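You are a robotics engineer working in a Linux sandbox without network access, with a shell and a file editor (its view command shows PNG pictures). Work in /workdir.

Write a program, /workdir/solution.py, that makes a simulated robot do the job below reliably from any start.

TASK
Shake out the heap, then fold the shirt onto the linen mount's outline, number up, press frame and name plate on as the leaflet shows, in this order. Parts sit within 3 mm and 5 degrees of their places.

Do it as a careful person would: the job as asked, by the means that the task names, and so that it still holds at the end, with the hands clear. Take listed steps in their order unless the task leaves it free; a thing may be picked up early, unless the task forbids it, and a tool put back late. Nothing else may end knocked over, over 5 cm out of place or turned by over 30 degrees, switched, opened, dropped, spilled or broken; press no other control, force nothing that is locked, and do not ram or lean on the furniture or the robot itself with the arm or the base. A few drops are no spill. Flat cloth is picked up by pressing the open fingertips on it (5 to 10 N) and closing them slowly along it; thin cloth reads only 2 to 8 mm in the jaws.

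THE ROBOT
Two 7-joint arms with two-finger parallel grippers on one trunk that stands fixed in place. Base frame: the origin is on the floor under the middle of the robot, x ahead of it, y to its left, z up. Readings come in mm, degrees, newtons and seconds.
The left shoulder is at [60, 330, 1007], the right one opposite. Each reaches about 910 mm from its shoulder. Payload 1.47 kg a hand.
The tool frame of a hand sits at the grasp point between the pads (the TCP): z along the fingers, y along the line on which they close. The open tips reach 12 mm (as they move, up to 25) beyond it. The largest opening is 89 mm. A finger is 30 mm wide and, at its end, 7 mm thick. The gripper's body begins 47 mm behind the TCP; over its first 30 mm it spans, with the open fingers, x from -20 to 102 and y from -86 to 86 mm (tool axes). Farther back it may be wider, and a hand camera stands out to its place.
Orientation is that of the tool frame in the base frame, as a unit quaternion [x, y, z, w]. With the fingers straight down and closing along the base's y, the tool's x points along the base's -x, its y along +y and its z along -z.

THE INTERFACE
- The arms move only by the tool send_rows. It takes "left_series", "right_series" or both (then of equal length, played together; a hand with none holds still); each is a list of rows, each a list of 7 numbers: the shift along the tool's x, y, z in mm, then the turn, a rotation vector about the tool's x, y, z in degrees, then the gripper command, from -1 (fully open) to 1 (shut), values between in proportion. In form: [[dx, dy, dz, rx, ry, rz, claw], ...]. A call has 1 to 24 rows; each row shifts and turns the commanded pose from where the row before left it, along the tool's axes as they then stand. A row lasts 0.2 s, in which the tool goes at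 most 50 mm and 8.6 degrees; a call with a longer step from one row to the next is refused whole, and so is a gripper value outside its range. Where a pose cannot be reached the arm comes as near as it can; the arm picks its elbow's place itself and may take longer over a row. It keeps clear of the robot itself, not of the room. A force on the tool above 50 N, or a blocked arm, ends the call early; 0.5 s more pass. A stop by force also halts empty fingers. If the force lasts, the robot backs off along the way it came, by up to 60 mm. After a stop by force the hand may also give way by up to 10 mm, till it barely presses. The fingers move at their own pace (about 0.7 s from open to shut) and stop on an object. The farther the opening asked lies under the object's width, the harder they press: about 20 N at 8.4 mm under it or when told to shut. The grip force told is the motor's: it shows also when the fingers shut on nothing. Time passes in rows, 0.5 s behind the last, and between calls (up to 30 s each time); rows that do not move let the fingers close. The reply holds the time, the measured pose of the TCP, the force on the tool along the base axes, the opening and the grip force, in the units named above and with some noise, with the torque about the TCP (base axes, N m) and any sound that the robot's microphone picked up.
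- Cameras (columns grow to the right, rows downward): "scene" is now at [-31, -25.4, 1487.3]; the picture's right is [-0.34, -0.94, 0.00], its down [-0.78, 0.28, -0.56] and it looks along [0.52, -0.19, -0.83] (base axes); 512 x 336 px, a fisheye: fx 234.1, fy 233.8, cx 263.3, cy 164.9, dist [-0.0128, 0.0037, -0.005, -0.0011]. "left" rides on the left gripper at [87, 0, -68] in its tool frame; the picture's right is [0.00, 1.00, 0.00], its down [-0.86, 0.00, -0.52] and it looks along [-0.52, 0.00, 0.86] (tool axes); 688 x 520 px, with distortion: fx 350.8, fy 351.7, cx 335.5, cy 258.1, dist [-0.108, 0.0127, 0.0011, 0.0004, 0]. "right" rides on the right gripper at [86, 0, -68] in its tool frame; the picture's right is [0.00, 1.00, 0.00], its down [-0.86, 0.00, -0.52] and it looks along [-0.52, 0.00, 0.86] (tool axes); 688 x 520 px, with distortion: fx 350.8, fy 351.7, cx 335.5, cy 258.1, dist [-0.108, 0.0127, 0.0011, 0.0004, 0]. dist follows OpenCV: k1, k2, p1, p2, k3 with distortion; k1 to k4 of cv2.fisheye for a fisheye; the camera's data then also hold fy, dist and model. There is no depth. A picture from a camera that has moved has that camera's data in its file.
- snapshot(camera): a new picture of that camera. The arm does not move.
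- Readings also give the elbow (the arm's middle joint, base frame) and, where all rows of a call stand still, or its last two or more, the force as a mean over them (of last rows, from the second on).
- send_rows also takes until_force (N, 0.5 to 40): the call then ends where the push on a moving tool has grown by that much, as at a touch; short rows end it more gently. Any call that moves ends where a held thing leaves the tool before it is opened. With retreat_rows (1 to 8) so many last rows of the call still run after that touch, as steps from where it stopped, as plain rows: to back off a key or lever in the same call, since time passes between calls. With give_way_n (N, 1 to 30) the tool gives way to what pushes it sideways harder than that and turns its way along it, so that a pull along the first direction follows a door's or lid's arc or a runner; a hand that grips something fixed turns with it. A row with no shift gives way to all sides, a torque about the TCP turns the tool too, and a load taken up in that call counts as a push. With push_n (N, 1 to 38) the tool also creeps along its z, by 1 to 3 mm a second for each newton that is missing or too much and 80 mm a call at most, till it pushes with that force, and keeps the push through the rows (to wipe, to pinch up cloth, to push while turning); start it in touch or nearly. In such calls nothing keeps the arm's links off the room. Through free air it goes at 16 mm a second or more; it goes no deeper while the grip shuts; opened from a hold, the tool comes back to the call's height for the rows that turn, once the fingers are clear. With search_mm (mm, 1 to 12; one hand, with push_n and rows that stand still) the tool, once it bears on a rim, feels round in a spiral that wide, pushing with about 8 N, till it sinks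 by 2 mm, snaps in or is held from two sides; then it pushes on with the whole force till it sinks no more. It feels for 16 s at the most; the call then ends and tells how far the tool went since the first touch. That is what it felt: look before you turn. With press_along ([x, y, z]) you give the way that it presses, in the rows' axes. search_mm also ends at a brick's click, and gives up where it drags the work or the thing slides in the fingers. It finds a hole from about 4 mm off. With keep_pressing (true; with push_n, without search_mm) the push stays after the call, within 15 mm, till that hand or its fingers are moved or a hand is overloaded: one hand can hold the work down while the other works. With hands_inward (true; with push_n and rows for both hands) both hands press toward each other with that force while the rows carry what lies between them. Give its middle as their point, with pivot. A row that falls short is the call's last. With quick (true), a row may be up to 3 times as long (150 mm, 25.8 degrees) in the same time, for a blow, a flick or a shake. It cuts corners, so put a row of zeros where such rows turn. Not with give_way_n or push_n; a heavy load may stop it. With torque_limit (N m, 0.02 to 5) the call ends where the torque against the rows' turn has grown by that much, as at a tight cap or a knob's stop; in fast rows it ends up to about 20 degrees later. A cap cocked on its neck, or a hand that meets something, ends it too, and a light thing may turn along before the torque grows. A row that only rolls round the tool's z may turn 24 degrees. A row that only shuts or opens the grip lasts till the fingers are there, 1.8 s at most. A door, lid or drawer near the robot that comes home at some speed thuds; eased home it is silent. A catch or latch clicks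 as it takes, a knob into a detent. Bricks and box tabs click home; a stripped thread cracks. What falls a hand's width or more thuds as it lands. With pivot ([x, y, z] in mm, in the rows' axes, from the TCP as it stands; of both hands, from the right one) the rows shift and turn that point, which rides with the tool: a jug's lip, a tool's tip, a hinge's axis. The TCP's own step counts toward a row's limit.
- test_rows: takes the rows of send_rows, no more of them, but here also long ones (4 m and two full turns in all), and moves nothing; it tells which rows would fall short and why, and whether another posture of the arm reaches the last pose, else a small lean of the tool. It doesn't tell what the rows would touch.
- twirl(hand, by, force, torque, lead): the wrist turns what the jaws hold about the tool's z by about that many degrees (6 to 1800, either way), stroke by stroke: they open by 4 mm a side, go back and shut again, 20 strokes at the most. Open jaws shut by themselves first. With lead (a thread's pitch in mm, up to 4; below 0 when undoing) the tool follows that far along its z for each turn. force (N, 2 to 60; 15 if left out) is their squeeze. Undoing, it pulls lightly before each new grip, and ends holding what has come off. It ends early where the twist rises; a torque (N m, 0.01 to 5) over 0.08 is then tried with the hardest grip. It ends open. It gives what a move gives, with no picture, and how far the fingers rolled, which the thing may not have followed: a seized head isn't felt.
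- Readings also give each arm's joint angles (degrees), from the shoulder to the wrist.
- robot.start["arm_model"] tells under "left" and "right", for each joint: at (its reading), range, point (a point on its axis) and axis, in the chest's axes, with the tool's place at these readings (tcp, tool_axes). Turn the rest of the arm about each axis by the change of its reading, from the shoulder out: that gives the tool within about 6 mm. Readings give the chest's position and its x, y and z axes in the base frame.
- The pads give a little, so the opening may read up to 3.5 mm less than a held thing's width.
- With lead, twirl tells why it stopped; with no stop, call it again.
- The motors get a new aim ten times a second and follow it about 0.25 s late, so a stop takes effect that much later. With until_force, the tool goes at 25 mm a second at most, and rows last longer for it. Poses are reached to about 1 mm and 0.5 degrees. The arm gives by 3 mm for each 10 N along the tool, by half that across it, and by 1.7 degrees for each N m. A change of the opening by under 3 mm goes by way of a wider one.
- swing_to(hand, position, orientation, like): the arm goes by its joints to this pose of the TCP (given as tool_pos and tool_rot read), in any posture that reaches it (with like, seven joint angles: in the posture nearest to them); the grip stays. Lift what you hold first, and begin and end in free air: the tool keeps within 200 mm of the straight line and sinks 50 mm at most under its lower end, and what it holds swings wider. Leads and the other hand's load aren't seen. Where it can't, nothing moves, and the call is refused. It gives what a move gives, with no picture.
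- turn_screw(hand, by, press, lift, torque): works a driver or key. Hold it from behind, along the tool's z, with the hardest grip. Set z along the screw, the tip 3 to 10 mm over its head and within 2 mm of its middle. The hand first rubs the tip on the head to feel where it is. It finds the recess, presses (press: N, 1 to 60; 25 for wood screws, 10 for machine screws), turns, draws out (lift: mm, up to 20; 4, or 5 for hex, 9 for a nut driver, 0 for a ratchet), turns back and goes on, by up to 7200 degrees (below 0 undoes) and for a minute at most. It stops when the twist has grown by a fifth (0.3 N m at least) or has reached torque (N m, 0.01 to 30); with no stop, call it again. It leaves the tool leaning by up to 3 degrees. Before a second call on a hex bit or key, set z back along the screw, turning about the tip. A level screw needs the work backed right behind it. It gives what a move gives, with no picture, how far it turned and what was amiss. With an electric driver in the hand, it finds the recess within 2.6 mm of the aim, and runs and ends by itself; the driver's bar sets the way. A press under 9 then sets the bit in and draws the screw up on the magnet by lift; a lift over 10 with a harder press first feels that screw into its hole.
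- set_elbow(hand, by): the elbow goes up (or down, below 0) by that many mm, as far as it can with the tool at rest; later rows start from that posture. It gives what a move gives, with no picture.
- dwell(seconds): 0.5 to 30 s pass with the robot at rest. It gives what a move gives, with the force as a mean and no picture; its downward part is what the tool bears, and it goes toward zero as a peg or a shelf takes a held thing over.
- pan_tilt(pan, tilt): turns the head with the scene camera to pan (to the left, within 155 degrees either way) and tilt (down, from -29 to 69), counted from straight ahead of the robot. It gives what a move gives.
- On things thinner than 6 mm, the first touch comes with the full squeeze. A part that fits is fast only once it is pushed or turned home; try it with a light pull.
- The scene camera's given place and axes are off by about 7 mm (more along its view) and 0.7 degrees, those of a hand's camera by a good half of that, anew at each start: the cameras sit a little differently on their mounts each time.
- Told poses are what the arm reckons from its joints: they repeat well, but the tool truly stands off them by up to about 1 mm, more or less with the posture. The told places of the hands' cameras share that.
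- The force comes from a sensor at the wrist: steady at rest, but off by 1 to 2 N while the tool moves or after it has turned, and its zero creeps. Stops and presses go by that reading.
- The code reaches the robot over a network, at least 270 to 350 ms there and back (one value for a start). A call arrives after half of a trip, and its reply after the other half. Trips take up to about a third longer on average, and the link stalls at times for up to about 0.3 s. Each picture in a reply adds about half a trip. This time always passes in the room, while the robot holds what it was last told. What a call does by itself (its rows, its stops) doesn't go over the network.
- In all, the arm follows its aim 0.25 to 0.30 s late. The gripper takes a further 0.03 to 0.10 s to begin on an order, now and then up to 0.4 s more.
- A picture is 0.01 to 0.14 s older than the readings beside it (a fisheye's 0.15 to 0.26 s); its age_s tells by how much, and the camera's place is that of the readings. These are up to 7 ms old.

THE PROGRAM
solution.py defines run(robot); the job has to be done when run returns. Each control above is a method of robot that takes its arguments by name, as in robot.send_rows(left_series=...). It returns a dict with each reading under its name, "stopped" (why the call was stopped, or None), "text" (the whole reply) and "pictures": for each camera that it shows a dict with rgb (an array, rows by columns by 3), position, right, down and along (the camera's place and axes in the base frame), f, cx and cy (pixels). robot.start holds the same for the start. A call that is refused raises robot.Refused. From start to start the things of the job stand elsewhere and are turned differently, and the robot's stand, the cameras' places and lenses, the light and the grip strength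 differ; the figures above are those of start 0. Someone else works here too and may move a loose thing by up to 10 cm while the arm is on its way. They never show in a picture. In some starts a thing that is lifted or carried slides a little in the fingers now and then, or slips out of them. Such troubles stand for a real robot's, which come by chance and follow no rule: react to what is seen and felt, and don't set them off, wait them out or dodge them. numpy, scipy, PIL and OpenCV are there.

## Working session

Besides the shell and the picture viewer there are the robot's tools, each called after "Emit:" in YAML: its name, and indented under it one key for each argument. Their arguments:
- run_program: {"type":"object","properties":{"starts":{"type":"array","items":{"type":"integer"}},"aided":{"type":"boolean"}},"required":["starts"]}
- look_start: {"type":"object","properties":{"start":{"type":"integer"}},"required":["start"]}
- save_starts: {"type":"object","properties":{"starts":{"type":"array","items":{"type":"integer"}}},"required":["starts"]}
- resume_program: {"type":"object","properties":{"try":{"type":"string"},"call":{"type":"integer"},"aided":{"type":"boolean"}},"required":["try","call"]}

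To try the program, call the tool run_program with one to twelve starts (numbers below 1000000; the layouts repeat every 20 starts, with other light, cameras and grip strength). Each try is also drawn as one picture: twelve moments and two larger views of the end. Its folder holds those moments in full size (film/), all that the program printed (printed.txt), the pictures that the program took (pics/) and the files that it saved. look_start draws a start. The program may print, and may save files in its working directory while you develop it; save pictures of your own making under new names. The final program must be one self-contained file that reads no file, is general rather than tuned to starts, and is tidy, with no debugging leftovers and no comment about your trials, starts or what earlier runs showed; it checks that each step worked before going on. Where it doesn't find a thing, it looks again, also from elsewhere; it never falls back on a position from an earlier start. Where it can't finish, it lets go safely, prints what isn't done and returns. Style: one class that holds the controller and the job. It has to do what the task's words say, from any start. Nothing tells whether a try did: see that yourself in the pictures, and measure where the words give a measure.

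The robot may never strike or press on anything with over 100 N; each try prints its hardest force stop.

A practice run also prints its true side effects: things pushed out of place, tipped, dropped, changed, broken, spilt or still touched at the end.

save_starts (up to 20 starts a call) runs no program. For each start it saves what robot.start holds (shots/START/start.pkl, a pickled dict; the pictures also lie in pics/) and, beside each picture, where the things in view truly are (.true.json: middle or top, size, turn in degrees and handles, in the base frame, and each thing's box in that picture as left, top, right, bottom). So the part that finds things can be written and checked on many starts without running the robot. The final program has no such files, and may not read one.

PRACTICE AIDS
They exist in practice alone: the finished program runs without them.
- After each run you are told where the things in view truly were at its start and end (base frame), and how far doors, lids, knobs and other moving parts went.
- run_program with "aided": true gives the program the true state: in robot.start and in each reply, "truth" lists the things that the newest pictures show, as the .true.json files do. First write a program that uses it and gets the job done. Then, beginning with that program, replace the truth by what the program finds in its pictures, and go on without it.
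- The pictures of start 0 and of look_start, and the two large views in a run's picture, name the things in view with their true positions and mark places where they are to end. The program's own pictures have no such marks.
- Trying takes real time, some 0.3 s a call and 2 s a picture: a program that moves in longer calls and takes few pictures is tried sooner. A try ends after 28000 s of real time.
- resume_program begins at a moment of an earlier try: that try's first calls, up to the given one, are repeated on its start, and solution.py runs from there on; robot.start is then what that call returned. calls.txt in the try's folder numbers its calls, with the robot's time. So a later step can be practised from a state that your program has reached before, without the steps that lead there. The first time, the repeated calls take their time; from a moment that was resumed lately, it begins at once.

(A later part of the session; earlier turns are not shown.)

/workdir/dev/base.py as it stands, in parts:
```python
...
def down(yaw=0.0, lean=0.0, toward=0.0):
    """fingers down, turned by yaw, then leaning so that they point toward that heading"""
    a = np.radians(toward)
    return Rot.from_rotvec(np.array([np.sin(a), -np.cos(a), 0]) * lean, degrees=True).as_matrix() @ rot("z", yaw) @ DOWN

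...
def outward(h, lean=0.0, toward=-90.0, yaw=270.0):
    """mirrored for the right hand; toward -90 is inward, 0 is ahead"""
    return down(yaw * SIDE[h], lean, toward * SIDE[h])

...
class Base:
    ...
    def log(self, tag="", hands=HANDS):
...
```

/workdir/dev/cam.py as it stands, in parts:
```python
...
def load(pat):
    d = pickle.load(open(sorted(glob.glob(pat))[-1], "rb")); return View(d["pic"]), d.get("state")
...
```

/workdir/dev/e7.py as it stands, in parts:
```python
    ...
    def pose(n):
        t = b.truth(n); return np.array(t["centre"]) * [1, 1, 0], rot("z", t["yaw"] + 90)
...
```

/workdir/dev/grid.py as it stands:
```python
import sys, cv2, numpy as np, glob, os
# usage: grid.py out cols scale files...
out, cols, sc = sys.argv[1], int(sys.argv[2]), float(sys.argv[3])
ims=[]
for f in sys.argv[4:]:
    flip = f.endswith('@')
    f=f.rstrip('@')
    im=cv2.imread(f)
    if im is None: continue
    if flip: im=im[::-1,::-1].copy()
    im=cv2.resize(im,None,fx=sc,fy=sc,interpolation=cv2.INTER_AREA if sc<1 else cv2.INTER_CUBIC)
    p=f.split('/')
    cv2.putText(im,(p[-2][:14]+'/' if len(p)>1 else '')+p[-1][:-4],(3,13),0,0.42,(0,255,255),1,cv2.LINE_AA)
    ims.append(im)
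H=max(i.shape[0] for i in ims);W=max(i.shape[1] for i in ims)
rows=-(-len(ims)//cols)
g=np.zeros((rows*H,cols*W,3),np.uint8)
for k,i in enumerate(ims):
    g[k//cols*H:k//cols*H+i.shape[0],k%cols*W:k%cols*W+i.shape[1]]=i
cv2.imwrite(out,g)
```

```bash
cd /workdir; for s in 16 11; do echo == $s; grep -v "pic p" runs/008_start$s/log.txt | sed 's/; the commanded pose.*//' | cut -c1-170 | sed -n '/ over t/,$p' | grep -v "^     stopped"; done; for s in 7 5; do echo == $s;  tail -n 8 runs/008_start$s/log.txt | cut -c1-220; done; echo == 36;  grep -v "pic p" runs/008_start36/log.txt | sed -n 8,26p | cut -c1-200
```

```text
== 16
#8 over t=28.8 real=41 stop=None
     l [381, 467, 862] e[0.7, -0.5, 0.0] F[-1.3, 0.8, -4.0] g18.0/28 q[10, -16, -33, 150, -13, 44, -14] el[25, 365, 1300]
     r [380, 233, 862] e[-0.1, -0.3, -0.4] F[-0.1, -1.6, -1.6] g18.0/28 q[54, 41, 9, 76, -6, 63, 64] el[189, -137, 1194]
   true glazed box frame ([381.0, 350.0, 811.0], -90.0, 0, [775.0, 847.0])
#9 touch t=31.7 real=47 stop=stopped in row 10 (left hand): the force on the tool changed by as much as was asked
     l [380, 467, 847] e[-0.1, -0.9, 9.7] F[-0.1, 0.3, -3.2] g18.0/28 q[10, -14, -34, 151, -12, 41, -14] el[37, 364, 1302]
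     r [379, 233, 846] e[-0.8, -0.6, 9.5] F[-0.3, 0.1, -4.0] g18.0/28 q[54, 42, 9, 77, -7, 61, 64] el[190, -135, 1190]
     heard: snap | stopped in row 10 (left hand): the force on the tool changed by as much as was asked
   true glazed box frame ([380.0, 350.0, 796.0], -90.0, 0, [760.0, 832.0])
#10 open t=36.0 real=53 stop=None
     l [399, 331, 1100] e[-0.7, 1.3, 0.3] F[0.1, 0.2, 0.3] g45.0/0 q[15, -27, -11, 120, -5, 86, 5] el[-23, 362, 1291]
     r [400, -330, 1101] e[0.2, 0.3, 0.8] F[-0.1, -0.3, 0.2] g45.0/0 q[25, -28, -18, 120, -8, 87, 9] el[-19, -384, 1289]
   true glazed box frame ([380.0, 350.0, 796.0], -90.0, 0, [760.0, 832.0])
   true name plate ([248.0, -303.0, 757.0], -97.0, 0, [751.0, 763.0])
#12 plate t=39.9 real=57 stop=None
     l [249, -303, 849] e[1.4, 0.4, -0.7] F[0.4, -0.4, 0.1] g35.6/0 q[58, 31, 16, 107, 18, 17, -44] el[152, 157, 1232]
     r [451, -400, 1151] e[0.9, 0.3, 1.2] F[-0.1, -0.1, -0.1] g45.0/0 q[23, -16, -27, 101, -7, 93, -4] el[38, -365, 1302]
#14 grip t=44.0 real=62 stop=None
     l [249, -303, 784] e[0.7, 0.1, -0.1] F[-2.1, -0.8, 0.7] g18.0/28 q[57, 40, 18, 106, 18, 9, -47] el[170, 133, 1201]
#16 lift t=46.4 real=67 stop=None
     l [251, -303, 900] e[2.6, 0.0, -0.2] F[0.4, -0.1, 0.3] g16.1/28 q[57, 26, 16, 105, 16, 23, -40] el[142, 176, 1248]
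   true name plate ([250.0, -304.0, 871.0], -97.0, 1, [866.0, 877.0])
#18 overseat t=52.2 real=78 stop=None
     l [243, 350, 878] e[-0.1, -0.2, 1.1] F[0.5, -0.2, 0.1] g16.1/28 q[-8, -49, -30, 170, 4, 69, -118] el[-134, 331, 1232]
   true name plate ([243.0, 349.0, 849.0], -91.0, 1, [843.0, 856.0])
#21 search t=56.5 real=86 stop=stopped in row 3 (left hand): it sank and bears again, or is held from two sides
     l [243, 350, 861] e[0.0, 0.2, -5.9] F[0.4, -0.4, 1.6] g16.1/28 q[-7, -47, -32, 172, 4, 65, -120] el[-124, 335, 1241]
     the left tool went since the first touch: [0.0, 0.2, -0.6] | stopped in row 3 (left hand): it sank and bears again, or is held from two sides
   true name plate ([243.0, 350.0, 833.0], -90.0, 0, [827.0, 838.0])
#23 open t=59.9 real=91 stop=None
     l [243, 350, 876] e[0.1, -0.1, 0.0] F[0.0, -0.4, 0.6] g0.0/22 q[-7, -49, -31, 170, 4, 68, -118] el[-133, 332, 1234]
   true name plate ([243.0, 350.0, 832.0], -90.0, 0, [827.0, 838.0])
#25 press t=63.0 real=97 stop=stopped in row 9 (left hand): the force on the tool changed by as much as was asked
     l [243, 351, 867] e[0.3, 0.4, 10.7] F[-0.6, -0.5, 1.1] g0.0/22 q[-7, -47, -32, 171, 4, 66, -119] el[-127, 335, 1239]
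     heard: snap, pop | stopped in row 9 (left hand): the force on the tool changed by as much as was asked
   true name plate ([243.0, 350.0, 832.0], -90.0, 0, [827.0, 838.0])
   true name plate ([243.0, 350.0, 832.0], -90.0, 0, [827.0, 838.0])
   true glazed box frame ([380.0, 350.0, 796.0], -90.0, 0, [760.0, 832.0])
== 11
#19 over t=58.0 real=91 stop=None
     l [383, 369, 864] e[2.9, 0.3, 2.3] F[1.3, -0.8, -3.6] g17.9/28 q[-5, -20, -2, 155, -1, 44, -6] el[11, 327, 1301]
     r [379, 136, 859] e[-1.1, 0.5, -2.9] F[-2.2, -4.3, 1.2] g17.9/28 q[51, 25, 6, 102, -2, 53, 58] el[164, -195, 1251]
   true glazed box frame ([380.0, 253.0, 811.0], -90.0, 1, [771.0, 851.0])
#20 touch t=60.2 real=95 stop=stopped in row 7 (right hand): the force on the tool changed by as much as was asked
     l [383, 370, 857] e[2.7, 1.0, 20.0] F[0.8, 5.6, -3.5] g17.9/28 q[-5, -18, -2, 156, -1, 42, -6] el[17, 328, 1301]
     r [379, 136, 854] e[-1.0, 1.3, 16.8] F[-2.0, -6.3, 1.2] g17.9/28 q[51, 25, 5, 103, -3, 52, 58] el[165, -193, 1250]
   true glazed box frame ([380.0, 254.0, 805.0], -90.0, 1, [767.0, 843.0])
#21 push10 t=62.0 real=99 stop=None
     l [384, 371, 851] e[1.4, 0.9, -5.9] F[0.5, 9.4, 1.1] g17.9/28 q[-5, -17, -2, 156, -1, 41, -7] el[23, 329, 1302]
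     r [380, 137, 854] e[0.6, 1.0, -0.2] F[-2.1, -4.7, 9.0] g17.9/28 q[51, 26, 5, 102, -3, 53, 58] el[165, -192, 1249]
   true glazed box frame ([381.0, 254.0, 802.0], -90.0, 1, [764.0, 839.0])
#22 push20 t=63.9 real=103 stop=None
     l [385, 372, 848] e[0.5, 0.8, -3.2] F[-6.1, 10.9, 15.7] g17.9/27 q[-5, -16, -2, 156, -1, 40, -7] el[28, 329, 1303]
     r [380, 138, 854] e[0.9, 0.8, 0.6] F[-2.5, -6.8, 17.0] g17.9/28 q[51, 26, 5, 102, -3, 53, 58] el[166, -192, 1248]
   true glazed box frame ([381.0, 254.0, 801.0], -90.0, 2, [760.0, 842.0])
#23 ease t=64.9 real=105 stop=None
     l [384, 371, 848] e[-0.2, -0.3, -3.2] F[-3.9, 9.9, 8.8] g17.9/28 q[-5, -16, -2, 156, -1, 40, -6] el[27, 329, 1303]
     r [380, 138, 854] e[-0.1, -0.3, -3.3] F[-2.2, -6.8, 14.0] g17.9/29 q[51, 26, 5, 102, -3, 53, 58] el[166, -192, 1249]
#24 centre t=67.6 real=111 stop=None
     l [382, 366, 846] e[2.4, 0.1, -4.9] F[3.9, 11.4, 2.6] g17.9/28 q[-5, -17, -1, 157, -1, 40, -6] el[24, 328, 1303]
     r [380, 132, 846] e[-0.3, 0.3, -5.0] F[-1.0, -3.1, 9.5] g17.9/28 q[50, 25, 6, 105, -3, 50, 57] el[165, -195, 1250]
     heard: snap
#25 touch t=69.0 real=115 stop=stopped in row 3 (right hand): the force on the tool changed by as much as was asked
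     l [382, 366, 846] e[1.6, -0.3, 9.2] F[1.1, 2.2, -2.9] g17.9/28 q[-5, -17, -2, 157, -1, 40, -6] el[24, 328, 1302]
     r [379, 132, 846] e[-0.8, -0.1, 9.0] F[-0.2, -1.7, -1.3] g17.9/28 q[50, 25, 6, 105, -3, 50, 57] el[165, -195, 1251]
   true glazed box frame ([379.0, 249.0, 796.0], -90.0, 0, [760.0, 832.0])
#26 open t=72.8 real=120 stop=None
     l [401, 331, 1100] e[0.6, 1.4, 0.2] F[-0.4, 0.2, 0.0] g44.8/0 q[-3, -26, 2, 120, 1, 86, -1] el[-23, 324, 1293]
     r [404, -330, 1100] e[3.8, 0.1, 0.1] F[-0.2, -0.4, 0.1] g44.8/0 q[28, -28, -21, 119, -10, 87, 10] el[-13, -391, 1289]
   true glazed box frame ([379.0, 249.0, 796.0], -90.0, 0, [760.0, 832.0])
   true name plate ([234.0, -419.0, 757.0], -97.0, 0, [751.0, 763.0])
#28 plate t=76.4 real=124 stop=None
     l [451, 400, 1151] e[0.6, 0.4, 0.6] F[0.0, 0.1, 0.0] g44.8/0 q[-5, -14, -4, 101, -1, 92, -9] el[41, 332, 1304]
     r [236, -423, 852] e[1.7, -4.2, 2.4] F[1.2, -0.4, -1.0] g35.6/0 q[14, -69, -72, 163, -36, 76, -94] el[-188, -445, 1125]
#30 grip t=80.3 real=129 stop=None
     r [233, -419, 784] e[-0.6, 0.4, 0.2] F[1.2, -0.3, -0.4] g17.9/27 q[19, -63, -89, 166, -48, 64, -96] el[-170, -463, 1141]
#32 lift t=82.8 real=135 stop=None
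     r [233, -418, 900] e[-0.8, 0.8, -0.2] F[0.4, -0.1, -1.6] g16.0/28 q[13, -73, -62, 160, -28, 83, -91] el[-194, -438, 1118]
   true name plate ([233.0, -419.0, 871.0], -97.0, 0, [865.0, 877.0])
#34 overseat t=88.5 real=145 stop=None
     r [243, 252, 877] e[0.8, 1.7, -0.3] F[0.9, -0.3, -1.4] g16.0/28 q[106, 24, -35, 116, 57, 24, -62] el[47, -171, 1258]
   true name plate ([243.0, 252.0, 848.0], -90.0, 1, [842.0, 854.0])
#37 search t=95.4 real=158 stop=stopped in row 3 (right hand): it sank and bears again, or is held from two sides
     r [242, 249, 861] e[0.0, -1.9, -5.8] F[1.4, -0.5, 0.5] g16.0/28 q[103, 24, -32, 117, 60, 22, -66] el[51, -166, 1256]
     the right tool went since the first touch: [-0.3, -3.2, -5.5] | heard: snap, pop | stopped in row 3 (right hand): it sank and bears again, or is held from two sides
   true name plate ([242.0, 248.0, 832.0], -90.0, 0, [827.0, 838.0])
#39 open t=98.5 real=163 stop=None
     r [242, 249, 876] e[0.2, 0.4, -0.5] F[1.0, -0.5, -0.9] g0.0/22 q[104, 23, -33, 117, 57, 23, -63] el[50, -174, 1260]
   true name plate ([242.0, 248.0, 832.0], -90.0, 0, [827.0, 838.0])
#41 press t=102.0 real=168 stop=stopped in row 10 (right hand): the force on the tool changed by as much as was asked
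     r [242, 249, 867] e[0.1, 0.0, 10.6] F[-0.3, -1.0, 1.7] g0.0/22 q[103, 24, -31, 117, 58, 22, -65] el[52, -170, 1258]
   true name plate ([242.0, 248.0, 832.0], -90.0, 0, [827.0, 838.0])
   true name plate ([242.0, 248.0, 832.0], -90.0, 0, [827.0, 838.0])
   true glazed box frame ([379.0, 249.0, 796.0], -90.0, 0, [760.0, 832.0])
== 7
#17 grip t=43.0 real=59 stop=None
     l [332, -319, 922] e[6.8, 92.2, 84.8] F[-1.3, -1.6, -0.3] g44.7/0 q[63, 67, 22, 22, -20, 93, 68] el[173, 64, 1078]
     r [488, -607, 907] e[-0.2, 50.4, 70.3] F[-0.8, -0.5, 0.8] g45.5/0 q[10, 16, -46, 113, 13, 57, -38] el[179, -348, 1279]
     left hand out of reach, approached as far as the arm can: row 5 (row 5: the arm is stretched; short by 45.0 mm and 0.0 degrees)
#17 ABORT t=43.0 real=59 stop=None
     l [332, -319, 922] e[6.8, 92.2, 84.8] F[-1.3, -1.6, -0.3] g44.7/0 q[63, 67, 22, 22, -20, 93, 68] el[173, 64, 1078]
     r [488, -607, 907] e[-0.2, 50.4, 70.3] F[-0.8, -0.5, 0.8] g45.5/0 q[10, 16, -46, 113, 13, 57, -38] el[179, -348, 1279]
     left hand out of reach, approached as far as the arm can: row 5 (row 5: the arm is stretched; short by 45.0 mm and 0.0 degrees)
== 5
#19 grip t=58.6 real=73 stop=None
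     l [320, -324, 928] e[13.2, 115.5, 90.9] F[-6.5, 3.8, -4.5] g44.9/0 q[68, 64, 2, 24, -2, 92, 77] el[167, 64, 1086]
     r [525, -589, 906] e[0.2, 49.9, 69.5] F[0.4, -0.1, 0.2] g44.4/0 q[93, -33, -111, 106, -34, 64, -16] el[117, -505, 1241]
     left hand out of reach, approached as far as the arm can: row 5 (row 5: the arm is stretched; short by 72.0 mm and 2.0 degrees)
#19 ABORT t=58.6 real=73 stop=None
     l [320, -324, 928] e[13.2, 115.5, 90.9] F[-6.5, 3.8, -4.5] g44.9/0 q[68, 64, 2, 24, -2, 92, 77] el[167, 64, 1086]
     r [525, -589, 906] e[0.2, 49.9, 69.5] F[0.4, -0.1, 0.2] g44.4/0 q[93, -33, -111, 106, -34, 64, -16] el[117, -505, 1241]
     left hand out of reach, approached as far as the arm can: row 5 (row 5: the arm is stretched; short by 72.0 mm and 2.0 degrees)
== 36
#6 grip t=20.0 real=21 stop=None
     l [435, -208, 836] e[-0.1, -0.2, -0.7] F[0.5, 0.2, -1.2] g18.0/22 q[49, 45, 9, 74, -7, 62, 52] el[213, 141, 1179]
     r [406, -440, 837] e[-0.5, -0.1, -0.2] F[-1.9, 1.5, 1.6] g18.0/23 q[16, -9, -34, 149, -8, 39, -5] el[67, -359, 1303]
#7 over t=22.8 real=26 stop=stopped in row 10 (left hand): the held thing left the tool; the commanded pose is now the measured one
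     l [436, -144, 935] e[51.8, -614.2, 73.0] F[-0.4, 0.6, 0.6] g0.0/12 q[44, 28, 9, 85, -5, 67, 48] el[185, 196, 1242]
     r [408, -376, 938] e[24.3, -612.1, 76.1] F[-1.6, 4.1, 2.8] g20.0/0 q[19, -24, -25, 143, -11, 59, 8] el[-2, -374, 1295]
     stopped in row 10 (left hand): the held thing left the tool; the commanded pose is now the measured one
   true glazed box frame ([418.0, -302.0, 787.0], -97.0, 0, [751.0, 823.0])
#21 touch t=98.3 real=117 stop=None
     l [388, 469, 836] e[4.0, -0.7, -0.5] F[0.2, 0.0, -0.3] g0.0/12 q[5, -10, -28, 150, -7, 38, -19] el[58, 355, 1304]
     r [389, 231, 841] e[4.7, -5.2, 3.6] F[-0.2, 0.2, -0.1] g0.0/19 q[55, 43, 6, 76, -5, 61, 63] el[191, -132, 1186]
   true glazed box frame ([418.0, -302.0, 787.0], -97.0, 0, [751.0, 823.0])
#22 push10 t=100.2 real=119 stop=None
     l [388, 469, 814] e[-0.4, 0.1, -22.2] F[-0.1, 0.3, 0.0] g0.0/12 q[5, -6, -29, 152, -4, 34, -21] el[78, 354, 1303]
     r [389, 231, 820] e[0.2, 0.0, -20.8] F[-0.1, 0.2, 0.1] g0.0/19 q[55, 44, 6, 78, -6, 58, 63] el[193, -128, 1180]
   true glazed box frame ([418.0, -302.0, 787.0], -97.0, 0, [751.0, 823.0])
#23 push20 t=102.0 real=122 stop=None
     l [387, 469, 784] e[-0.3, -0.2, -30.3] F[0.2, -0.2, -0.2] g0.0/12 q[6, 0, -29, 152, 1, 28, -25] el[110, 350, 1300]
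     r [389, 231, 790] e[-0.3, -0.2, -30.0] F[0.2, 0.2, 0.0] g0.0/19 q[55, 47, 6, 78, -6, 55, 64] el[197, -122, 1169]
```

```bash
cd /workdir
cat > solution.py <<'E'
import time, os
def run(robot):
    print(os.getcwd(), time.time(), robot.start["clock"], list(robot.start.get("pictures", {})))
    for k in range(4): robot.dwell(seconds=5)
    print(time.time())
E
```

```text
(no output)
```

Emit:
resume_program:
  try: "008_start16"
  call: 5

```text
start 16: the program ran to its end; ended at 39 s after 4 calls; force stops 0; side effects: none; picture: runs/009_start16/film.png
truly, at the start (base frame, mm): blue team shirt middle [381.0, -18.0, 770.0], its own corners (two of the hem, then the upper outer ends) [[451.0, -11.0, 742.0], [397.0, -17.0, 741.0], [345.0, 83.0, 741.0], [441.0, -94.0, 741.0]], the middle of its top edge [296.0, 8.0, 744.0], 20% lying open; glazed box frame middle [421.0, -324.0, 787.0], turned -97.0 degrees; name plate middle [248.0, -303.0, 757.0], turned -97.0 degrees; box frame board middle [390.0, -321.0, 748.0], turned -97.0 degrees; linen mount middle [380.0, 349.0, 759.0], turned -90.0 degrees; mounting pad middle [380.0, 349.0, 749.0], turned -90.0 degrees; shirt leaflet middle [889.0, -31.0, 873.0], turned -91.0 degrees
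truly, at the end (base frame, mm): blue team shirt middle [381.0, -18.0, 770.0], its own corners (two of the hem, then the upper outer ends) [[451.0, -11.0, 742.0], [397.0, -17.0, 741.0], [345.0, 83.0, 741.0], [441.0, -94.0, 741.0]], the middle of its top edge [296.0, 8.0, 744.0], 20% lying open; glazed box frame middle [421.0, -324.0, 787.0], turned -97.0 degrees; name plate middle [248.0, -303.0, 757.0], turned -97.0 degrees; linen mount middle [380.0, 349.0, 759.0], turned -90.0 degrees; box frame board middle [390.0, -321.0, 748.0], turned -97.0 degrees; mounting pad middle [380.0, 349.0, 749.0], turned -90.0 degrees
/workdir/runs/009_start16 1797979702.018902 15.1 []
1797979726.296814
```

Emit:
resume_program:
  try: "008_start9"
  call: 5

```text
start 9: the program ran to its end; ended at 36 s after 4 calls; force stops 0; side effects: none; picture: runs/010_start9/film.png
truly, at the start (base frame, mm): blue team shirt middle [382.0, -118.0, 770.0], its own corners (two of the hem, then the upper outer ends) [[452.0, -111.0, 742.0], [397.0, -117.0, 741.0], [345.0, -17.0, 741.0], [441.0, -194.0, 741.0]], the middle of its top edge [296.0, -92.0, 744.0], 20% lying open; glazed box frame middle [420.0, -423.0, 787.0], turned -82.0 degrees; name plate middle [248.0, -446.0, 757.0], turned -82.0 degrees; linen mount middle [380.0, 249.0, 759.0], turned -90.0 degrees; mounting pad middle [380.0, 249.0, 749.0], turned -90.0 degrees
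truly, at the end (base frame, mm): blue team shirt middle [382.0, -118.0, 770.0], its own corners (two of the hem, then the upper outer ends) [[452.0, -111.0, 742.0], [397.0, -117.0, 741.0], [345.0, -17.0, 741.0], [441.0, -194.0, 741.0]], the middle of its top edge [296.0, -92.0, 744.0], 20% lying open; glazed box frame middle [420.0, -423.0, 787.0], turned -82.0 degrees; name plate middle [248.0, -446.0, 757.0], turned -82.0 degrees; linen mount middle [380.0, 249.0, 759.0], turned -90.0 degrees; mounting pad middle [380.0, 249.0, 749.0], turned -90.0 degrees; box frame board middle [390.0, -427.0, 748.0], turned -82.0 degrees
/workdir/runs/010_start9 1797979811.3907633 12.1 []
1797979838.658901
```

Emit:
resume_program:
  try: "008_start16"
  call: 5

```text
start 16: the program ran to its end; ended at 39 s after 4 calls; force stops 0; side effects: none; picture: runs/011_start16/film.png
truly, at the start (base frame, mm): blue team shirt middle [381.0, -18.0, 770.0], its own corners (two of the hem, then the upper outer ends) [[451.0, -11.0, 742.0], [397.0, -17.0, 741.0], [345.0, 83.0, 741.0], [441.0, -94.0, 741.0]], the middle of its top edge [296.0, 8.0, 744.0], 20% lying open; glazed box frame middle [421.0, -324.0, 787.0], turned -97.0 degrees; name plate middle [248.0, -303.0, 757.0], turned -97.0 degrees; box frame board middle [390.0, -321.0, 748.0], turned -97.0 degrees; linen mount middle [380.0, 349.0, 759.0], turned -90.0 degrees; mounting pad middle [380.0, 349.0, 749.0], turned -90.0 degrees; shirt leaflet middle [889.0, -31.0, 873.0], turned -91.0 degrees
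truly, at the end (base frame, mm): blue team shirt middle [381.0, -18.0, 770.0], its own corners (two of the hem, then the upper outer ends) [[451.0, -11.0, 742.0], [397.0, -17.0, 741.0], [345.0, 83.0, 741.0], [441.0, -94.0, 741.0]], the middle of its top edge [296.0, 8.0, 744.0], 20% lying open; glazed box frame middle [421.0, -324.0, 787.0], turned -97.0 degrees; name plate middle [248.0, -303.0, 757.0], turned -97.0 degrees; linen mount middle [380.0, 349.0, 759.0], turned -90.0 degrees; box frame board middle [390.0, -321.0, 748.0], turned -97.0 degrees; mounting pad middle [380.0, 349.0, 749.0], turned -90.0 degrees
/workdir/runs/011_start16 1797979924.3482983 15.1 []
1797979948.5371456
```

```bash
cd /workdir; ls runs | tail -5; python3 - <<'E'
import pickle
st=pickle.load(open('shots/0/start.pkl','rb'))
print([k for k in st]); print({k:(v if k!='rgb' else v.shape) for k,v in st['pictures']['scene'].items()})
E
```

```text
008_start7
008_start9
009_start16
010_start9
011_start16
['stopped', 'text', 'clock', 'left_tool_pos', 'left_tool_rot', 'left_force', 'left_ft_torque', 'left_finger_gap', 'left_finger_force', 'left_joint angles', 'left_elbow', 'right_tool_pos', 'right_tool_rot', 'right_force', 'right_ft_torque', 'right_finger_gap', 'right_finger_force', 'right_joint angles', 'right_elbow', 'chest position', 'chest axes', 'head pan, tilt', 'pictures', 'arm_model']
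{'position': array([ -31. ,  -25.4, 1487.3]), 'right': array([-0.337 , -0.9415,  0.    ]), 'down': array([-0.7829,  0.2802, -0.5556]), 'along': array([ 0.5231, -0.1872, -0.8315]), 'f': 234.1, 'cx': 263.3, 'cy': 164.9, 'fy': 233.8, 'dist': array([-0.0128,  0.0037, -0.005 , -0.0011]), 'model': 'fisheye', 'age_s': 0.171, 'rgb': (336, 512, 3)}
```

```bash
cd /workdir; for s in 0 1 2 5 6 9 13 16; do echo "== $s" $(grep -E "^length|^span|^held" runs/005_start$s/log.txt | tr '\n' ';'); done; grep -h -A1 " pinch t" runs/005_start{1,2,5,13}/log.txt | grep -v "^--" | paste - - | cut -c1-150 | head -20; python3 dev/grid.py /tmp/a.png 6 0.46 $(for s in 0 2 9 13 16; do ls runs/005_start$s/p*_tail_[lr].png | head -3; done) runs/005_start{0,2,5}/p*dtail_[lr].png
```

```text
== 0 length 379.0 3;length 428.0 1;length 483.0 3;span [ 2.8 480.2 -1.8];held {'left': 3, 'right': 1};span [ 0.6 451.3 4.6];
== 1 length 308.0 2;length 483.0 1;span [ -2.3 472.7 -0.9];held {'left': 2, 'right': 3};span [ 1.9 549.1 -3.1];
== 2 length 254.0 3;length 440.0 2;length 457.0 0;span [ 0.8 465. -0.6];held {'left': 0, 'right': 2};span [ 2. 461.3 4.7];
== 5 length 301.0 3;length 422.0 1;length 487.0 3;span [ 1.7 470. -6.5];held {'left': 3, 'right': 1};span [ -4.3 422.5 5.6];
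== 6 length 293.0 2;length 385.0 3;length 482.0 1;span [2.500e+00 4.959e+02 3.000e-01];held {'left': 2, 'right': 3};span [ -1.1 550.2 0.8];
== 9 length 298.0 2;length 302.0 3;length 444.0 2;span [ -0.6 410.1 -0.9];held {'left': 1, 'right': 3};span [ 4.000e-01 5.022e+02 -3.700e+00];
== 13 length 309.0 2;length 469.0 1;length 356.0 3;span [ 1.1 406. 2.8];held {'left': 1, 'right': 3};span [ -1.8 446.8 2.1];
== 16 length 275.0 2;length 417.0 0;length 472.0 2;span [-1.000e-01 4.593e+02 1.900e+00];held {'left': 0, 'right': 2};span [-29.6 480.3 12.9];
#13 pinch t=31.4 real=367 stop=None	     r [441, -144, 767] e[-0.1, 0.4, -2.3] F[-2.1, 0.6, 5.6] g4.4/25 q[17, 14, 9, 139, -5, 28, 119]
#21 pinch t=47.4 real=695 stop=None	     l [451, -16, 768] e[0.4, -2.0, -0.6] F[-1.6, 0.7, 5.9] g7.1/16 q[18, 30, 24, 116, -19, 38, 144]
#33 pinch t=73.3 real=1029 stop=None	     l [359, 107, 782] e[0.6, 0.6, -4.8] F[-1.9, 1.1, 6.1] g0.5/0 q[12, 4, 24, 149, -4, 28, 59]
#6 pinch t=16.0 real=207 stop=None	     r [362, -178, 779] e[-0.3, -0.2, -0.3] F[-0.6, 0.8, 3.4] g8.3/12 q[10, -2, 17, 156, 1, 25, 116]
#14 pinch t=31.8 real=473 stop=None	     l [428, -34, 767] e[3.1, -1.3, -1.9] F[2.6, -0.2, 6.4] g5.2/22 q[28, 28, 18, 118, -14, 36, 144]
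#22 pinch t=52.6 real=889 stop=None	     r [359, -179, 768] e[1.3, 0.7, -0.5] F[0.2, 1.6, 5.6] g6.5/9 q[7, 0, 20, 157, 0, 23, 117]
#30 pinch t=73.0 real=1073 stop=None	     l [379, -5, 767] e[2.7, -2.3, -1.8] F[-0.4, 0.2, 5.9] g6.5/9 q[23, 20, 23, 130, -16, 31, 148]
#42 pinch t=100.6 real=1420 stop=None	     l [369, 25, 767] e[3.3, -1.7, -2.3] F[1.0, -1.5, 6.0] g5.2/5 q[25, 16, 19, 137, -11, 28, 72]
#6 pinch t=19.2 real=195 stop=None	     r [380, -253, 774] e[1.1, -0.1, -4.9] F[0.9, -0.2, 3.2] g7.9/28 q[7, -2, 7, 158, 0, 24, 103]
#14 pinch t=33.9 real=511 stop=None	     l [348, -123, 768] e[3.5, -1.9, -1.1] F[-2.4, 2.4, 5.7] g7.7/17 q[33, 32, 26, 113, -21, 39, 162]
#22 pinch t=53.8 real=876 stop=None	     r [453, -342, 767] e[0.4, 0.2, -1.9] F[-0.3, 0.8, 6.3] g4.0/9 q[2, 9, -4, 145, 2, 26, 86]
#30 pinch t=68.6 real=997 stop=None	     l [348, -132, 769] e[3.2, -2.0, 0.0] F[-2.7, 2.2, 5.6] g7.7/18 q[30, 34, 31, 111, -27, 41, 167]
#42 pinch t=94.5 real=1347 stop=None	     r [370, -255, 767] e[2.3, -1.4, -1.9] F[1.1, 0.7, 6.1] g4.0/8 q[19, -2, -6, 160, -1, 22, 34]
#13 pinch t=30.4 real=355 stop=None	     r [432, -243, 767] e[0.4, 0.1, -2.1] F[-2.8, -0.4, 7.2] g4.0/28 q[13, 8, 0, 147, 1, 25, 102]
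#21 pinch t=47.9 real=707 stop=None	     l [390, -112, 769] e[2.2, -1.5, -0.4] F[0.2, -0.4, 5.9] g8.3/28 q[22, 37, 34, 108, -29, 43, 163]
#29 pinch t=64.9 real=964 stop=None	     r [354, -334, 767] e[1.5, 0.1, -1.9] F[0.0, -1.2, 6.7] g4.0/28 q[13, -7, -15, 165, -5, 21, 93]
#41 pinch t=88.0 real=1269 stop=None	     l [354, -17, 774] e[0.6, -0.7, 1.0] F[0.2, -1.8, 6.1] g8.3/15 q[4, 24, 44, 131, -29, 35, 89]
```

View /tmp/a.png

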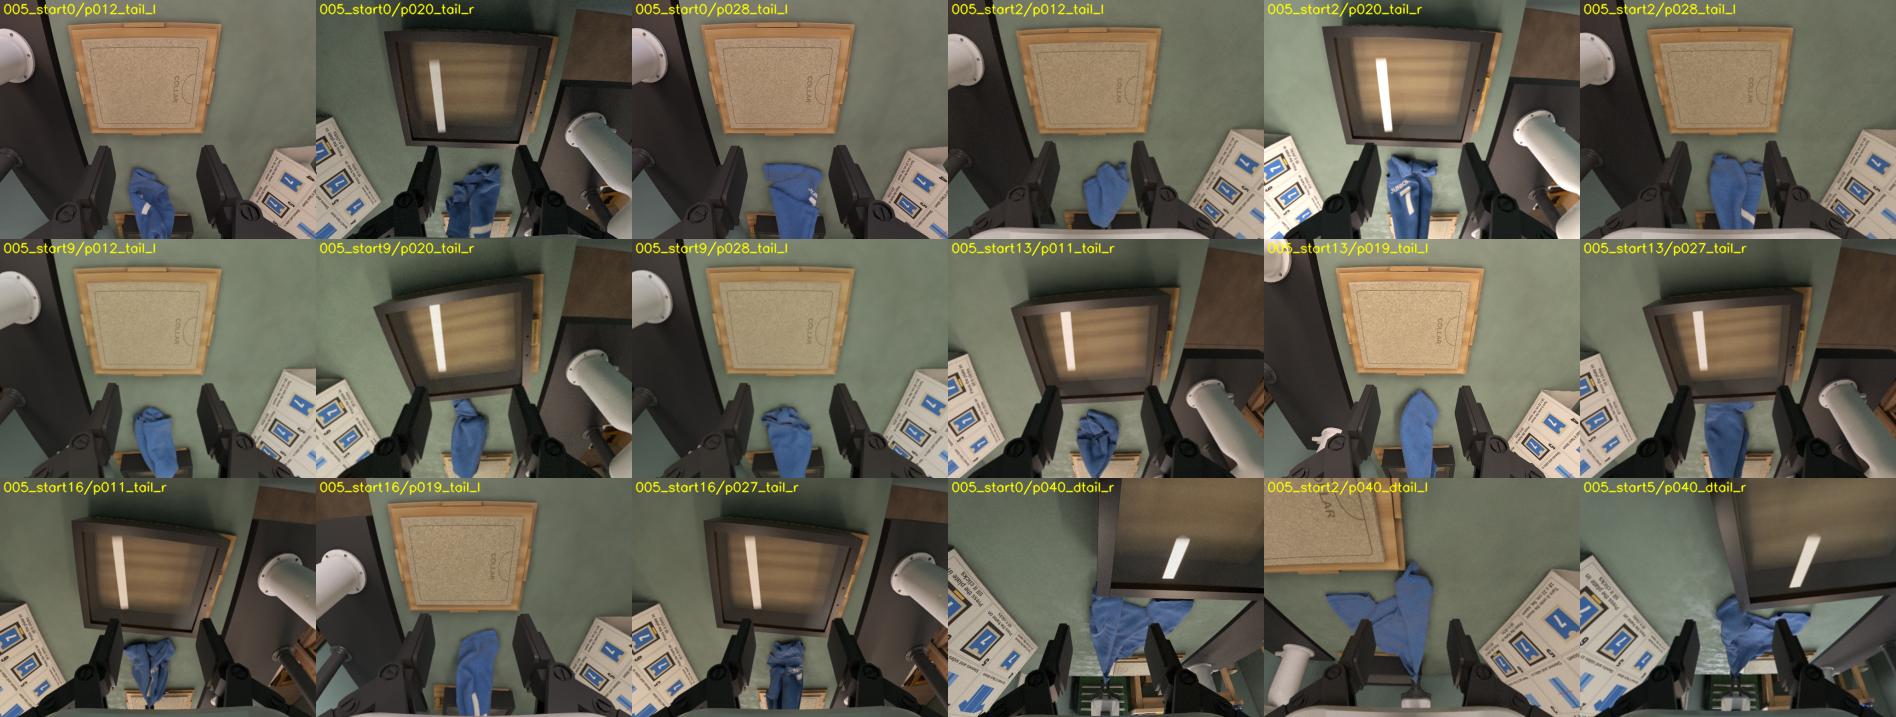

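```bash
mkdir -p /workdir/src; cd /workdir; cat > src/a_geometry.py <<'E'
"""Shakes out a shirt, folds it onto a linen mount, then presses on the frame and its name plate.

Lengths are in mm and angles in degrees, in the robot's base frame.
"""
import re

import cv2
import numpy as np
from scipy import ndimage
from scipy.optimize import least_squares
from scipy.spatial.transform import Rotation

HANDS = ("left", "right")
SIDE = {"left": 1, "right": -1}
OTHER = {"left": "right", "right": "left"}
X, Y, Z = np.eye(3)

# The robot
SHOULDER = {h: np.array([60.0, 330.0 * SIDE[h], 1007.0]) for h in HANDS}
WRIST = 250.0                   # from the TCP back to the wrist
EASY_REACH = (275.0, 700.0)     # shoulder to wrist, neither cramped nor stretched
TIP = 24.5                      # the fingertips beyond the TCP, up to half open
CAMERA = np.array([87.0, 0.0, -68.0])

# The things: sizes as (along x, along y), heights above the table
OUTLINE = (226.0, 186.0)
PAD = (312.0, 272.0)
FRAME = (292.0, 252.0)
RAIL = 18.0
LINEN_TOP = 27.0
FRAME_HEIGHT = 72.0
BOARD_TOP = 11.0
SEAT = 20.0
PLATE = (16.0, 66.0)
PLATE_TOP = 23.0
HEM = 305.0
LENGTH = 405.0


def turn(degrees):
    """The rotation about the vertical."""
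    return Rotation.from_euler("z", degrees, degrees=True).as_matrix()


def fingers_down(heading, lean=0.0):
    """Tool axes with the camera's side toward heading; a positive lean moves the wrist to that side."""
    return Rotation.from_euler("ZY", [heading, lean], degrees=True).as_matrix() @ np.diag([1.0, -1.0, -1.0])


def at(xy, z):
    return np.array([xy[0], xy[1], z], float)


def unit(v):
    return np.asarray(v, float) / max(np.linalg.norm(v), 1e-9)


def heading_of(v):
    return float(np.degrees(np.arctan2(v[1], v[0])))


def wrapped(degrees, period=360.0):
    return (degrees + period / 2) % period - period / 2


def placed(pose, points):
    """Points of a thing's own plane on the table, for its pose (x, y, yaw)."""
    return np.asarray(points, float) @ turn(pose[2])[:2, :2].T + pose[:2]


def local(pose, points):
    """The inverse of placed."""
    return (np.asarray(points, float) - pose[:2]) @ turn(pose[2])[:2, :2]


def corrected(view, offset):
    """A picture whose camera is shifted and turned, in its own axes, by offset."""
    axes = view["told_axes"]
    return dict(view, place=view["told_place"] + offset[:3] @ axes,
                axes=Rotation.from_rotvec(offset[3:], degrees=True).as_matrix() @ axes)


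def project(view, points):
    """The pixels of points in space."""
    c = (np.asarray(points, float) - view["place"]) @ view["axes"].T
    x, y = np.moveaxis(c[..., :2] / np.maximum(c[..., 2:], 1.0), -1, 0)
    r2, d = x * x + y * y, view["dist"]
    if view["model"] == "fisheye":
        r = np.sqrt(r2) + 1e-9
        t = np.arctan(r)
        k = t * np.polyval([d[3], d[2], d[1], d[0], 1], t * t) / r
        u, v = x * k, y * k
    else:
        k = np.where(r2 < 4, np.polyval([d[4], d[1], d[0], 1], r2), 10.0)
        u = x * k + 2 * d[2] * x * y + d[3] * (r2 + 2 * x * x)
        v = y * k + 2 * d[3] * x * y + d[2] * (r2 + 2 * y * y)
    return np.stack([u * view["f"] + view["cx"], v * view["fy"] + view["cy"]], -1)


def sample(view, xy, z):
    """The colours that a picture shows at points of a level plane; NaN where it does not see them."""
    points = np.concatenate([xy, np.full(xy.shape[:-1] + (1,), z)], -1)
    pixels = np.clip(project(view, points), -1e4, 1e4).astype(np.float32)
    return cv2.remap(view["rgb"], pixels.reshape(len(xy), -1, 2), None, cv2.INTER_LINEAR,
                     borderValue=(np.nan,) * 3).reshape(points.shape)


def grid(low, high, step):
    """Points of the table as an array [along x, along y, 2]."""
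    return np.stack(np.meshgrid(*(np.arange(a, b, step) for a, b in zip(low, high)), indexing="ij"), -1)


def darkness(rgb):
    return -np.log(rgb[..., 1] + 8)


def warmth(rgb):
    return np.log((rgb[..., 0] + 8) / (rgb[..., 1] + 8))


def blueness(rgb):
    return (rgb[..., 2] - rgb[..., 0]) / (rgb[..., 2] + rgb[..., 0] + 10)


def find_band(view, z, feature, size, width, low, high, step=4.0, yaws=range(-30, 31, 3)):
    """Pose and contrast of the rectangle whose border shows most of feature against its surroundings."""
    points = grid(low, high, step)
    image = feature(sample(view, points, z))
    image = np.nan_to_num(np.clip(image - np.nanmedian(image), -0.7, 0.7)).astype(np.float32)
    reach = np.ceil((np.hypot(*size) / 2 + 2 * width) / step) * step
    offsets = grid((-reach, -reach), (reach + 1, reach + 1), step)
    best = (None, -np.inf)
    for yaw in yaws:
        q = local(np.array([0, 0, yaw]), offsets)
        beyond = np.abs(q) - np.array(size) / 2
        depth, across = beyond.max(-1), beyond.argmax(-1)
        sides = []
        for axis in (0, 1):
            for sign in (-1, 1):
                side = (across == axis) & (q[..., axis] * sign > 0)
                inner, outer = side & (depth <= 0) & (depth > -width), side & (depth > 0) & (depth < width)
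                kernel = inner / inner.sum() - outer / outer.sum()
                sides.append(cv2.filter2D(image, -1, kernel.astype(np.float32), borderType=cv2.BORDER_CONSTANT))
        score = (np.mean(sides, 0) + np.min(sides, 0)) / 2
        where = np.unravel_index(score.argmax(), score.shape)
        if score[where] > best[1]:
            best = (np.array([*points[where], yaw], float), float(score[where]))
    return best


def edge_marks(view, pose, z, size, response, reach, pieces=4):
    """Finds a rectangle's sides near their expected places.

    response turns colour profiles, running outward across a side, into the likelihood of the edge.
    Each mark is a ray in the camera's axes, with the axis and sign of its side.
    """
    marks = []
    across = np.arange(-reach - 4, reach + 4.1, 0.25)
    for axis in (0, 1):
        span = size[1 - axis] * 0.8
        along = (np.arange(pieces * 24) + 0.5) / (pieces * 24) * span - span / 2
        for sign in (-1, 1):
            q = np.zeros((len(along), len(across), 2))
            q[..., axis], q[..., 1 - axis] = sign * (size[axis] / 2 + across), along[:, None]
            profiles = sample(view, placed(pose, q), z).reshape(pieces, 24, -1, 3).mean(1)
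            for profile, middle in zip(profiles, q.reshape(pieces, 24, -1, 2).mean(1)):
                if np.isfinite(profile).all():
                    k = 16 + response(profile)[16:-16].argmax()
                    ray = view["axes"] @ (at(placed(pose, middle[k]), z) - view["place"])
                    marks.append([*ray, axis, sign])
    return np.array(marks).reshape(-1, 5)


def dark_line(profile):
    return ndimage.gaussian_filter1d(-darkness(profile), 4, order=2)


def dark_to_light(profile):
    return ndimage.gaussian_filter1d(profile[:, 1], 4, order=1)


def mark_errors(view, marks, pose, z, size):
    """How far each mark lies outside its side of the rectangle."""
    rays = marks[:, :3] @ view["axes"]
    hits = view["place"][:2] + rays[:, :2] * ((z - view["place"][2]) / rays[:, 2:])
    axis = marks[:, 3].astype(int)
    return local(pose, hits)[np.arange(len(marks)), axis] * marks[:, 4] - np.array(size)[axis] / 2


def fit_rectangle(views, pose, z, size, response, offset, free_camera=False):
    """Refines a rectangle's pose, and if asked the camera's offset too; also tells the share of marks that agree."""
    values = np.array([*pose, 0.0, *offset], float)
    free = 10 if free_camera else 4
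    prior = np.array([1e4, 1e4, 1e4, 0.5, 4, 4, 4, 0.4, 0.4, 0.4])[:free]

    def errors(changed, found):
        v = np.concatenate([changed, values[free:]])
        return np.concatenate([mark_errors(corrected(view, v[4:]), marks, v[:3], z, size) - v[3]
                               for view, marks in zip(views, found)])

    for reach in (12, 6, 3):
        found = [edge_marks(corrected(view, values[4:]), values[:3], z, size, response, reach) for view in views]
        if sum(map(len, found)) < 8:
            return values[:3], offset, 0.0
        values[:free] = least_squares(lambda v: np.concatenate([errors(v, found), 0.3 * v / prior]),
                                      values[:free], loss="cauchy", f_scale=reach / 6).x
    agree = np.abs(errors(values[:free], found)) < 1.2
    return values[:3], values[4:], agree.sum() / (16 * len(views))
E
cat > dev/tv.py <<'E'
import sys, pickle, glob, json, time
exec(open('/workdir/src/a_geometry.py').read())
def mkview(pic, offset=np.zeros(6)):
    u,_,v=np.linalg.svd(np.array([pic["right"],pic["down"],pic["along"]],float))
    return corrected(dict(pic, rgb=np.asarray(pic["rgb"],np.float32), told_place=np.array(pic["position"],float), told_axes=u@v), offset)
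def ld(f):
    d=pickle.load(open(f,'rb')); return mkview(d['pic']), d.get('state')
def tr(st,name):
    for t in st.get('truth') or []:
        if t['name']==name: return t
E
cat > /tmp/t.py <<'E'
exec(open('/workdir/dev/tv.py').read())
np.set_printoptions(precision=2,suppress=True)
for f in sorted(glob.glob('runs/00[5678]_*/p004_start_s.pkl')):
    v,st=ld(f); t=time.time()
    m=find_band(v,758,warmth,PAD,24,(100,-900),(800,700),6.0)
    fr=find_band(v,823,darkness,FRAME,18,(100,-900),(800,700),6.0)
    M,F=tr(st,'linen mount'),tr(st,'glazed box frame')
    print(f[5:17],'mount',m[0]-[*M['centre'][:2],M['yaw']+90],round(m[1],2),'frame',fr[0]-[*F['centre'][:2],F['yaw']+90],round(fr[1],2),round(time.time()-t,2))
for s in (1,7,16):
    vs=[ld(f) for f in sorted(glob.glob(f'runs/006_start{s}/p*mount_l.pkl'))]
    M=tr(vs[0][1],'linen mount'); vs=[v for v,_ in vs]
    p,sc=find_band(vs[0],758,warmth,PAD,24,(100,-100),(700,600)); print(p,sc)
    t=time.time(); r=fit_rectangle(vs,p,767,OUTLINE,dark_line,np.zeros(6),True); print(s,M['centre'],r,time.time()-t)
    for v in vs: print('   ',fit_rectangle([v],p,767,OUTLINE,dark_line,r[1])[::2])
    vs=[ld(f) for f in sorted(glob.glob(f'runs/006_start{s}/p*frame_r.pkl'))]
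    M=tr(vs[0][1],'glazed box frame'); vs=[v for v,_ in vs]
    p,sc=find_band(vs[0],823,darkness,FRAME,18,(100,-800),(700,-50)); print(p,sc)
    t=time.time(); r=fit_rectangle(vs,p,823,FRAME,dark_to_light,np.zeros(6),True); print(s,M['centre'],M['yaw']+90,r,time.time()-t)
    for v in vs: print('   ',fit_rectangle([v],p,823,FRAME,dark_to_light,r[1])[::2])
E
python3 /tmp/t.py
```

```text
005_start0/p mount [14.  3.  0.] 0.22 frame [ -84. 1031.    2.] 0.23 0.49
005_start1/p mount [  2. -15.   0.] 0.18 frame [-111. 1029.    9.] 0.23 0.47
005_start13/ mount [14. -5.  0.] 0.21 frame [-14.  14.  10.] 0.16 0.47
005_start16/ mount [2. 5. 0.] 0.22 frame [-129.  930.   28.] 0.17 0.42
005_start2/p mount [-4.  9.  0.] 0.21 frame [-114. 1029.    2.] 0.28 0.46
005_start5/p mount [8. 1. 0.] 0.21 frame [ -92. 1111.  -10.] 0.15 0.52
005_start6/p mount [2. 1. 0.] 0.16 frame [ -90. 1102.    2.] 0.14 0.46
005_start9/p mount [-10.  -9.   0.] 0.2 frame [-104.  987.  -14.] 0.26 0.44
006_start1/p mount [  2. -15.   0.] 0.18 frame [-111. 1029.    9.] 0.23 0.53
006_start16/ mount [2. 5. 0.] 0.22 frame [-129.  930.   28.] 0.17 0.52
006_start7/p mount [-10.   1.   0.] 0.23 frame [-112. 1028.    2.] 0.19 0.46
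007_start11/ mount [ 2. -3.  0.] 0.21 frame [ -97. 1004.    7.] 0.18 0.48
007_start16/ mount [2. 5. 0.] 0.22 frame [-129.  930.   28.] 0.17 0.47
007_start36/ mount [  2. -25.   0.] 0.19 frame [-105.  918.   -5.] 0.17 0.47
007_start5/p mount [8. 1. 0.] 0.21 frame [ -92. 1111.  -10.] 0.15 0.47
007_start7/p mount [-10.   1.   0.] 0.22 frame [-112. 1028.    2.] 0.2 0.47
007_start9/p mount [-10.  -9.   0.] 0.2 frame [-104.  987.  -14.] 0.26 0.44
008_start11/ mount [ 2. -3.  0.] 0.21 frame [ -97. 1004.    7.] 0.18 0.42
008_start16/ mount [2. 5. 0.] 0.22 frame [-129.  930.   28.] 0.17 0.41
008_start36/ mount [  2. -25.   0.] 0.19 frame [-105.  918.   -5.] 0.17 0.47
008_start5/p mount [8. 1. 0.] 0.21 frame [ -92. 1111.  -10.] 0.15 0.45
008_start7/p mount [-10.   1.   0.] 0.22 frame [-112. 1028.    2.] 0.2 0.54
008_start9/p mount [-10.  -9.   0.] 0.2 frame [-104.  987.  -14.] 0.26 0.49
[376. 252.   3.] 0.21516594290733337
1 [380.0, 249.0, 759.0] (array([381.03, 247.94,   0.01]), array([ 2.41,  2.6 ,  1.38,  0.1 , -0.01, -0.12]), np.float64(1.0)) 0.13240528106689453
    (array([380.99, 248.27,  -0.06]), np.float64(1.0))
    (array([380.68, 247.72,  -0.04]), np.float64(1.0))
    (array([381.2 , 247.78,  -0.05]), np.float64(1.0))
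    (array([381.  , 247.95,   0.05]), np.float64(1.0))
[ 408. -476.   -3.] 0.3881434500217438
1 [415.0, -471.0, 787.0] 0.0 (array([ 414.42, -472.31,   -0.44]), array([-2.64,  0.08,  3.27, -0.3 ,  0.22,  0.07]), np.float64(0.875)) 0.1354985237121582
    (array([ 414.46, -472.12,   -0.38]), np.float64(0.9375))
    (array([ 414.82, -472.7 ,   -0.7 ]), np.float64(0.8125))
    (array([ 414.43, -472.3 ,   -0.45]), np.float64(0.9375))
    (array([ 414.37, -472.4 ,   -0.37]), np.float64(0.875))
[376. 148.   0.] 0.25315654277801514
7 [380.0, 149.0, 759.0] (array([380.33, 148.08,  -0.14]), array([ 1.51, -1.35,  3.73,  0.15, -0.35, -0.08]), np.float64(1.0)) 0.11505937576293945
    (array([380.25, 148.14,  -0.16]), np.float64(1.0))
    (array([380.19, 148.05,  -0.17]), np.float64(1.0))
    (array([380.44, 147.89,  -0.18]), np.float64(1.0))
    (array([380.44, 148.24,  -0.07]), np.float64(1.0))
[ 416. -568.   -3.] 0.4020172655582428
7 [416.0, -560.0, 787.0] -2.0 (array([ 415.01, -558.94,   -1.71]), array([-0.48,  2.3 , -5.75,  0.11, -0.03,  0.16]), np.float64(0.859375)) 0.13886332511901855
    (array([ 415.1 , -558.87,   -1.7 ]), np.float64(0.9375))
    (array([ 414.3 , -576.67,   -1.9 ]), np.float64(0.6875))
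    (array([ 415.02, -559.21,   -1.74]), np.float64(0.9375))
    (array([ 414.97, -559.  ,   -1.73]), np.float64(0.9375))
[384. 352.   0.] 0.2590283751487732
16 [380.0, 349.0, 759.0] (array([379.8 , 348.39,  -0.38]), array([-2.37,  3.49,  4.37,  0.03,  0.07,  0.01]), np.float64(1.0)) 0.12885308265686035
    (array([379.82, 348.57,  -0.38]), np.float64(1.0))
    (array([379.57, 348.25,  -0.36]), np.float64(1.0))
    (array([379.82, 348.31,  -0.42]), np.float64(1.0))
    (array([379.82, 348.37,  -0.36]), np.float64(1.0))
[ 416. -328.   -9.] 0.4179672598838806
16 [421.0, -324.0, 787.0] -7.0 (array([ 419.34, -323.99,   -6.97]), array([-4.92,  1.2 , -5.33, -0.19, -0.11, -0.06]), np.float64(0.90625)) 0.12270379066467285
    (array([ 419.38, -323.89,   -6.94]), np.float64(1.0))
    (array([ 419.66, -324.06,   -7.  ]), np.float64(0.8125))
    (array([ 419.15, -324.3 ,   -6.97]), np.float64(0.9375))
    (array([ 419.38, -324.03,   -6.92]), np.float64(0.875))
```

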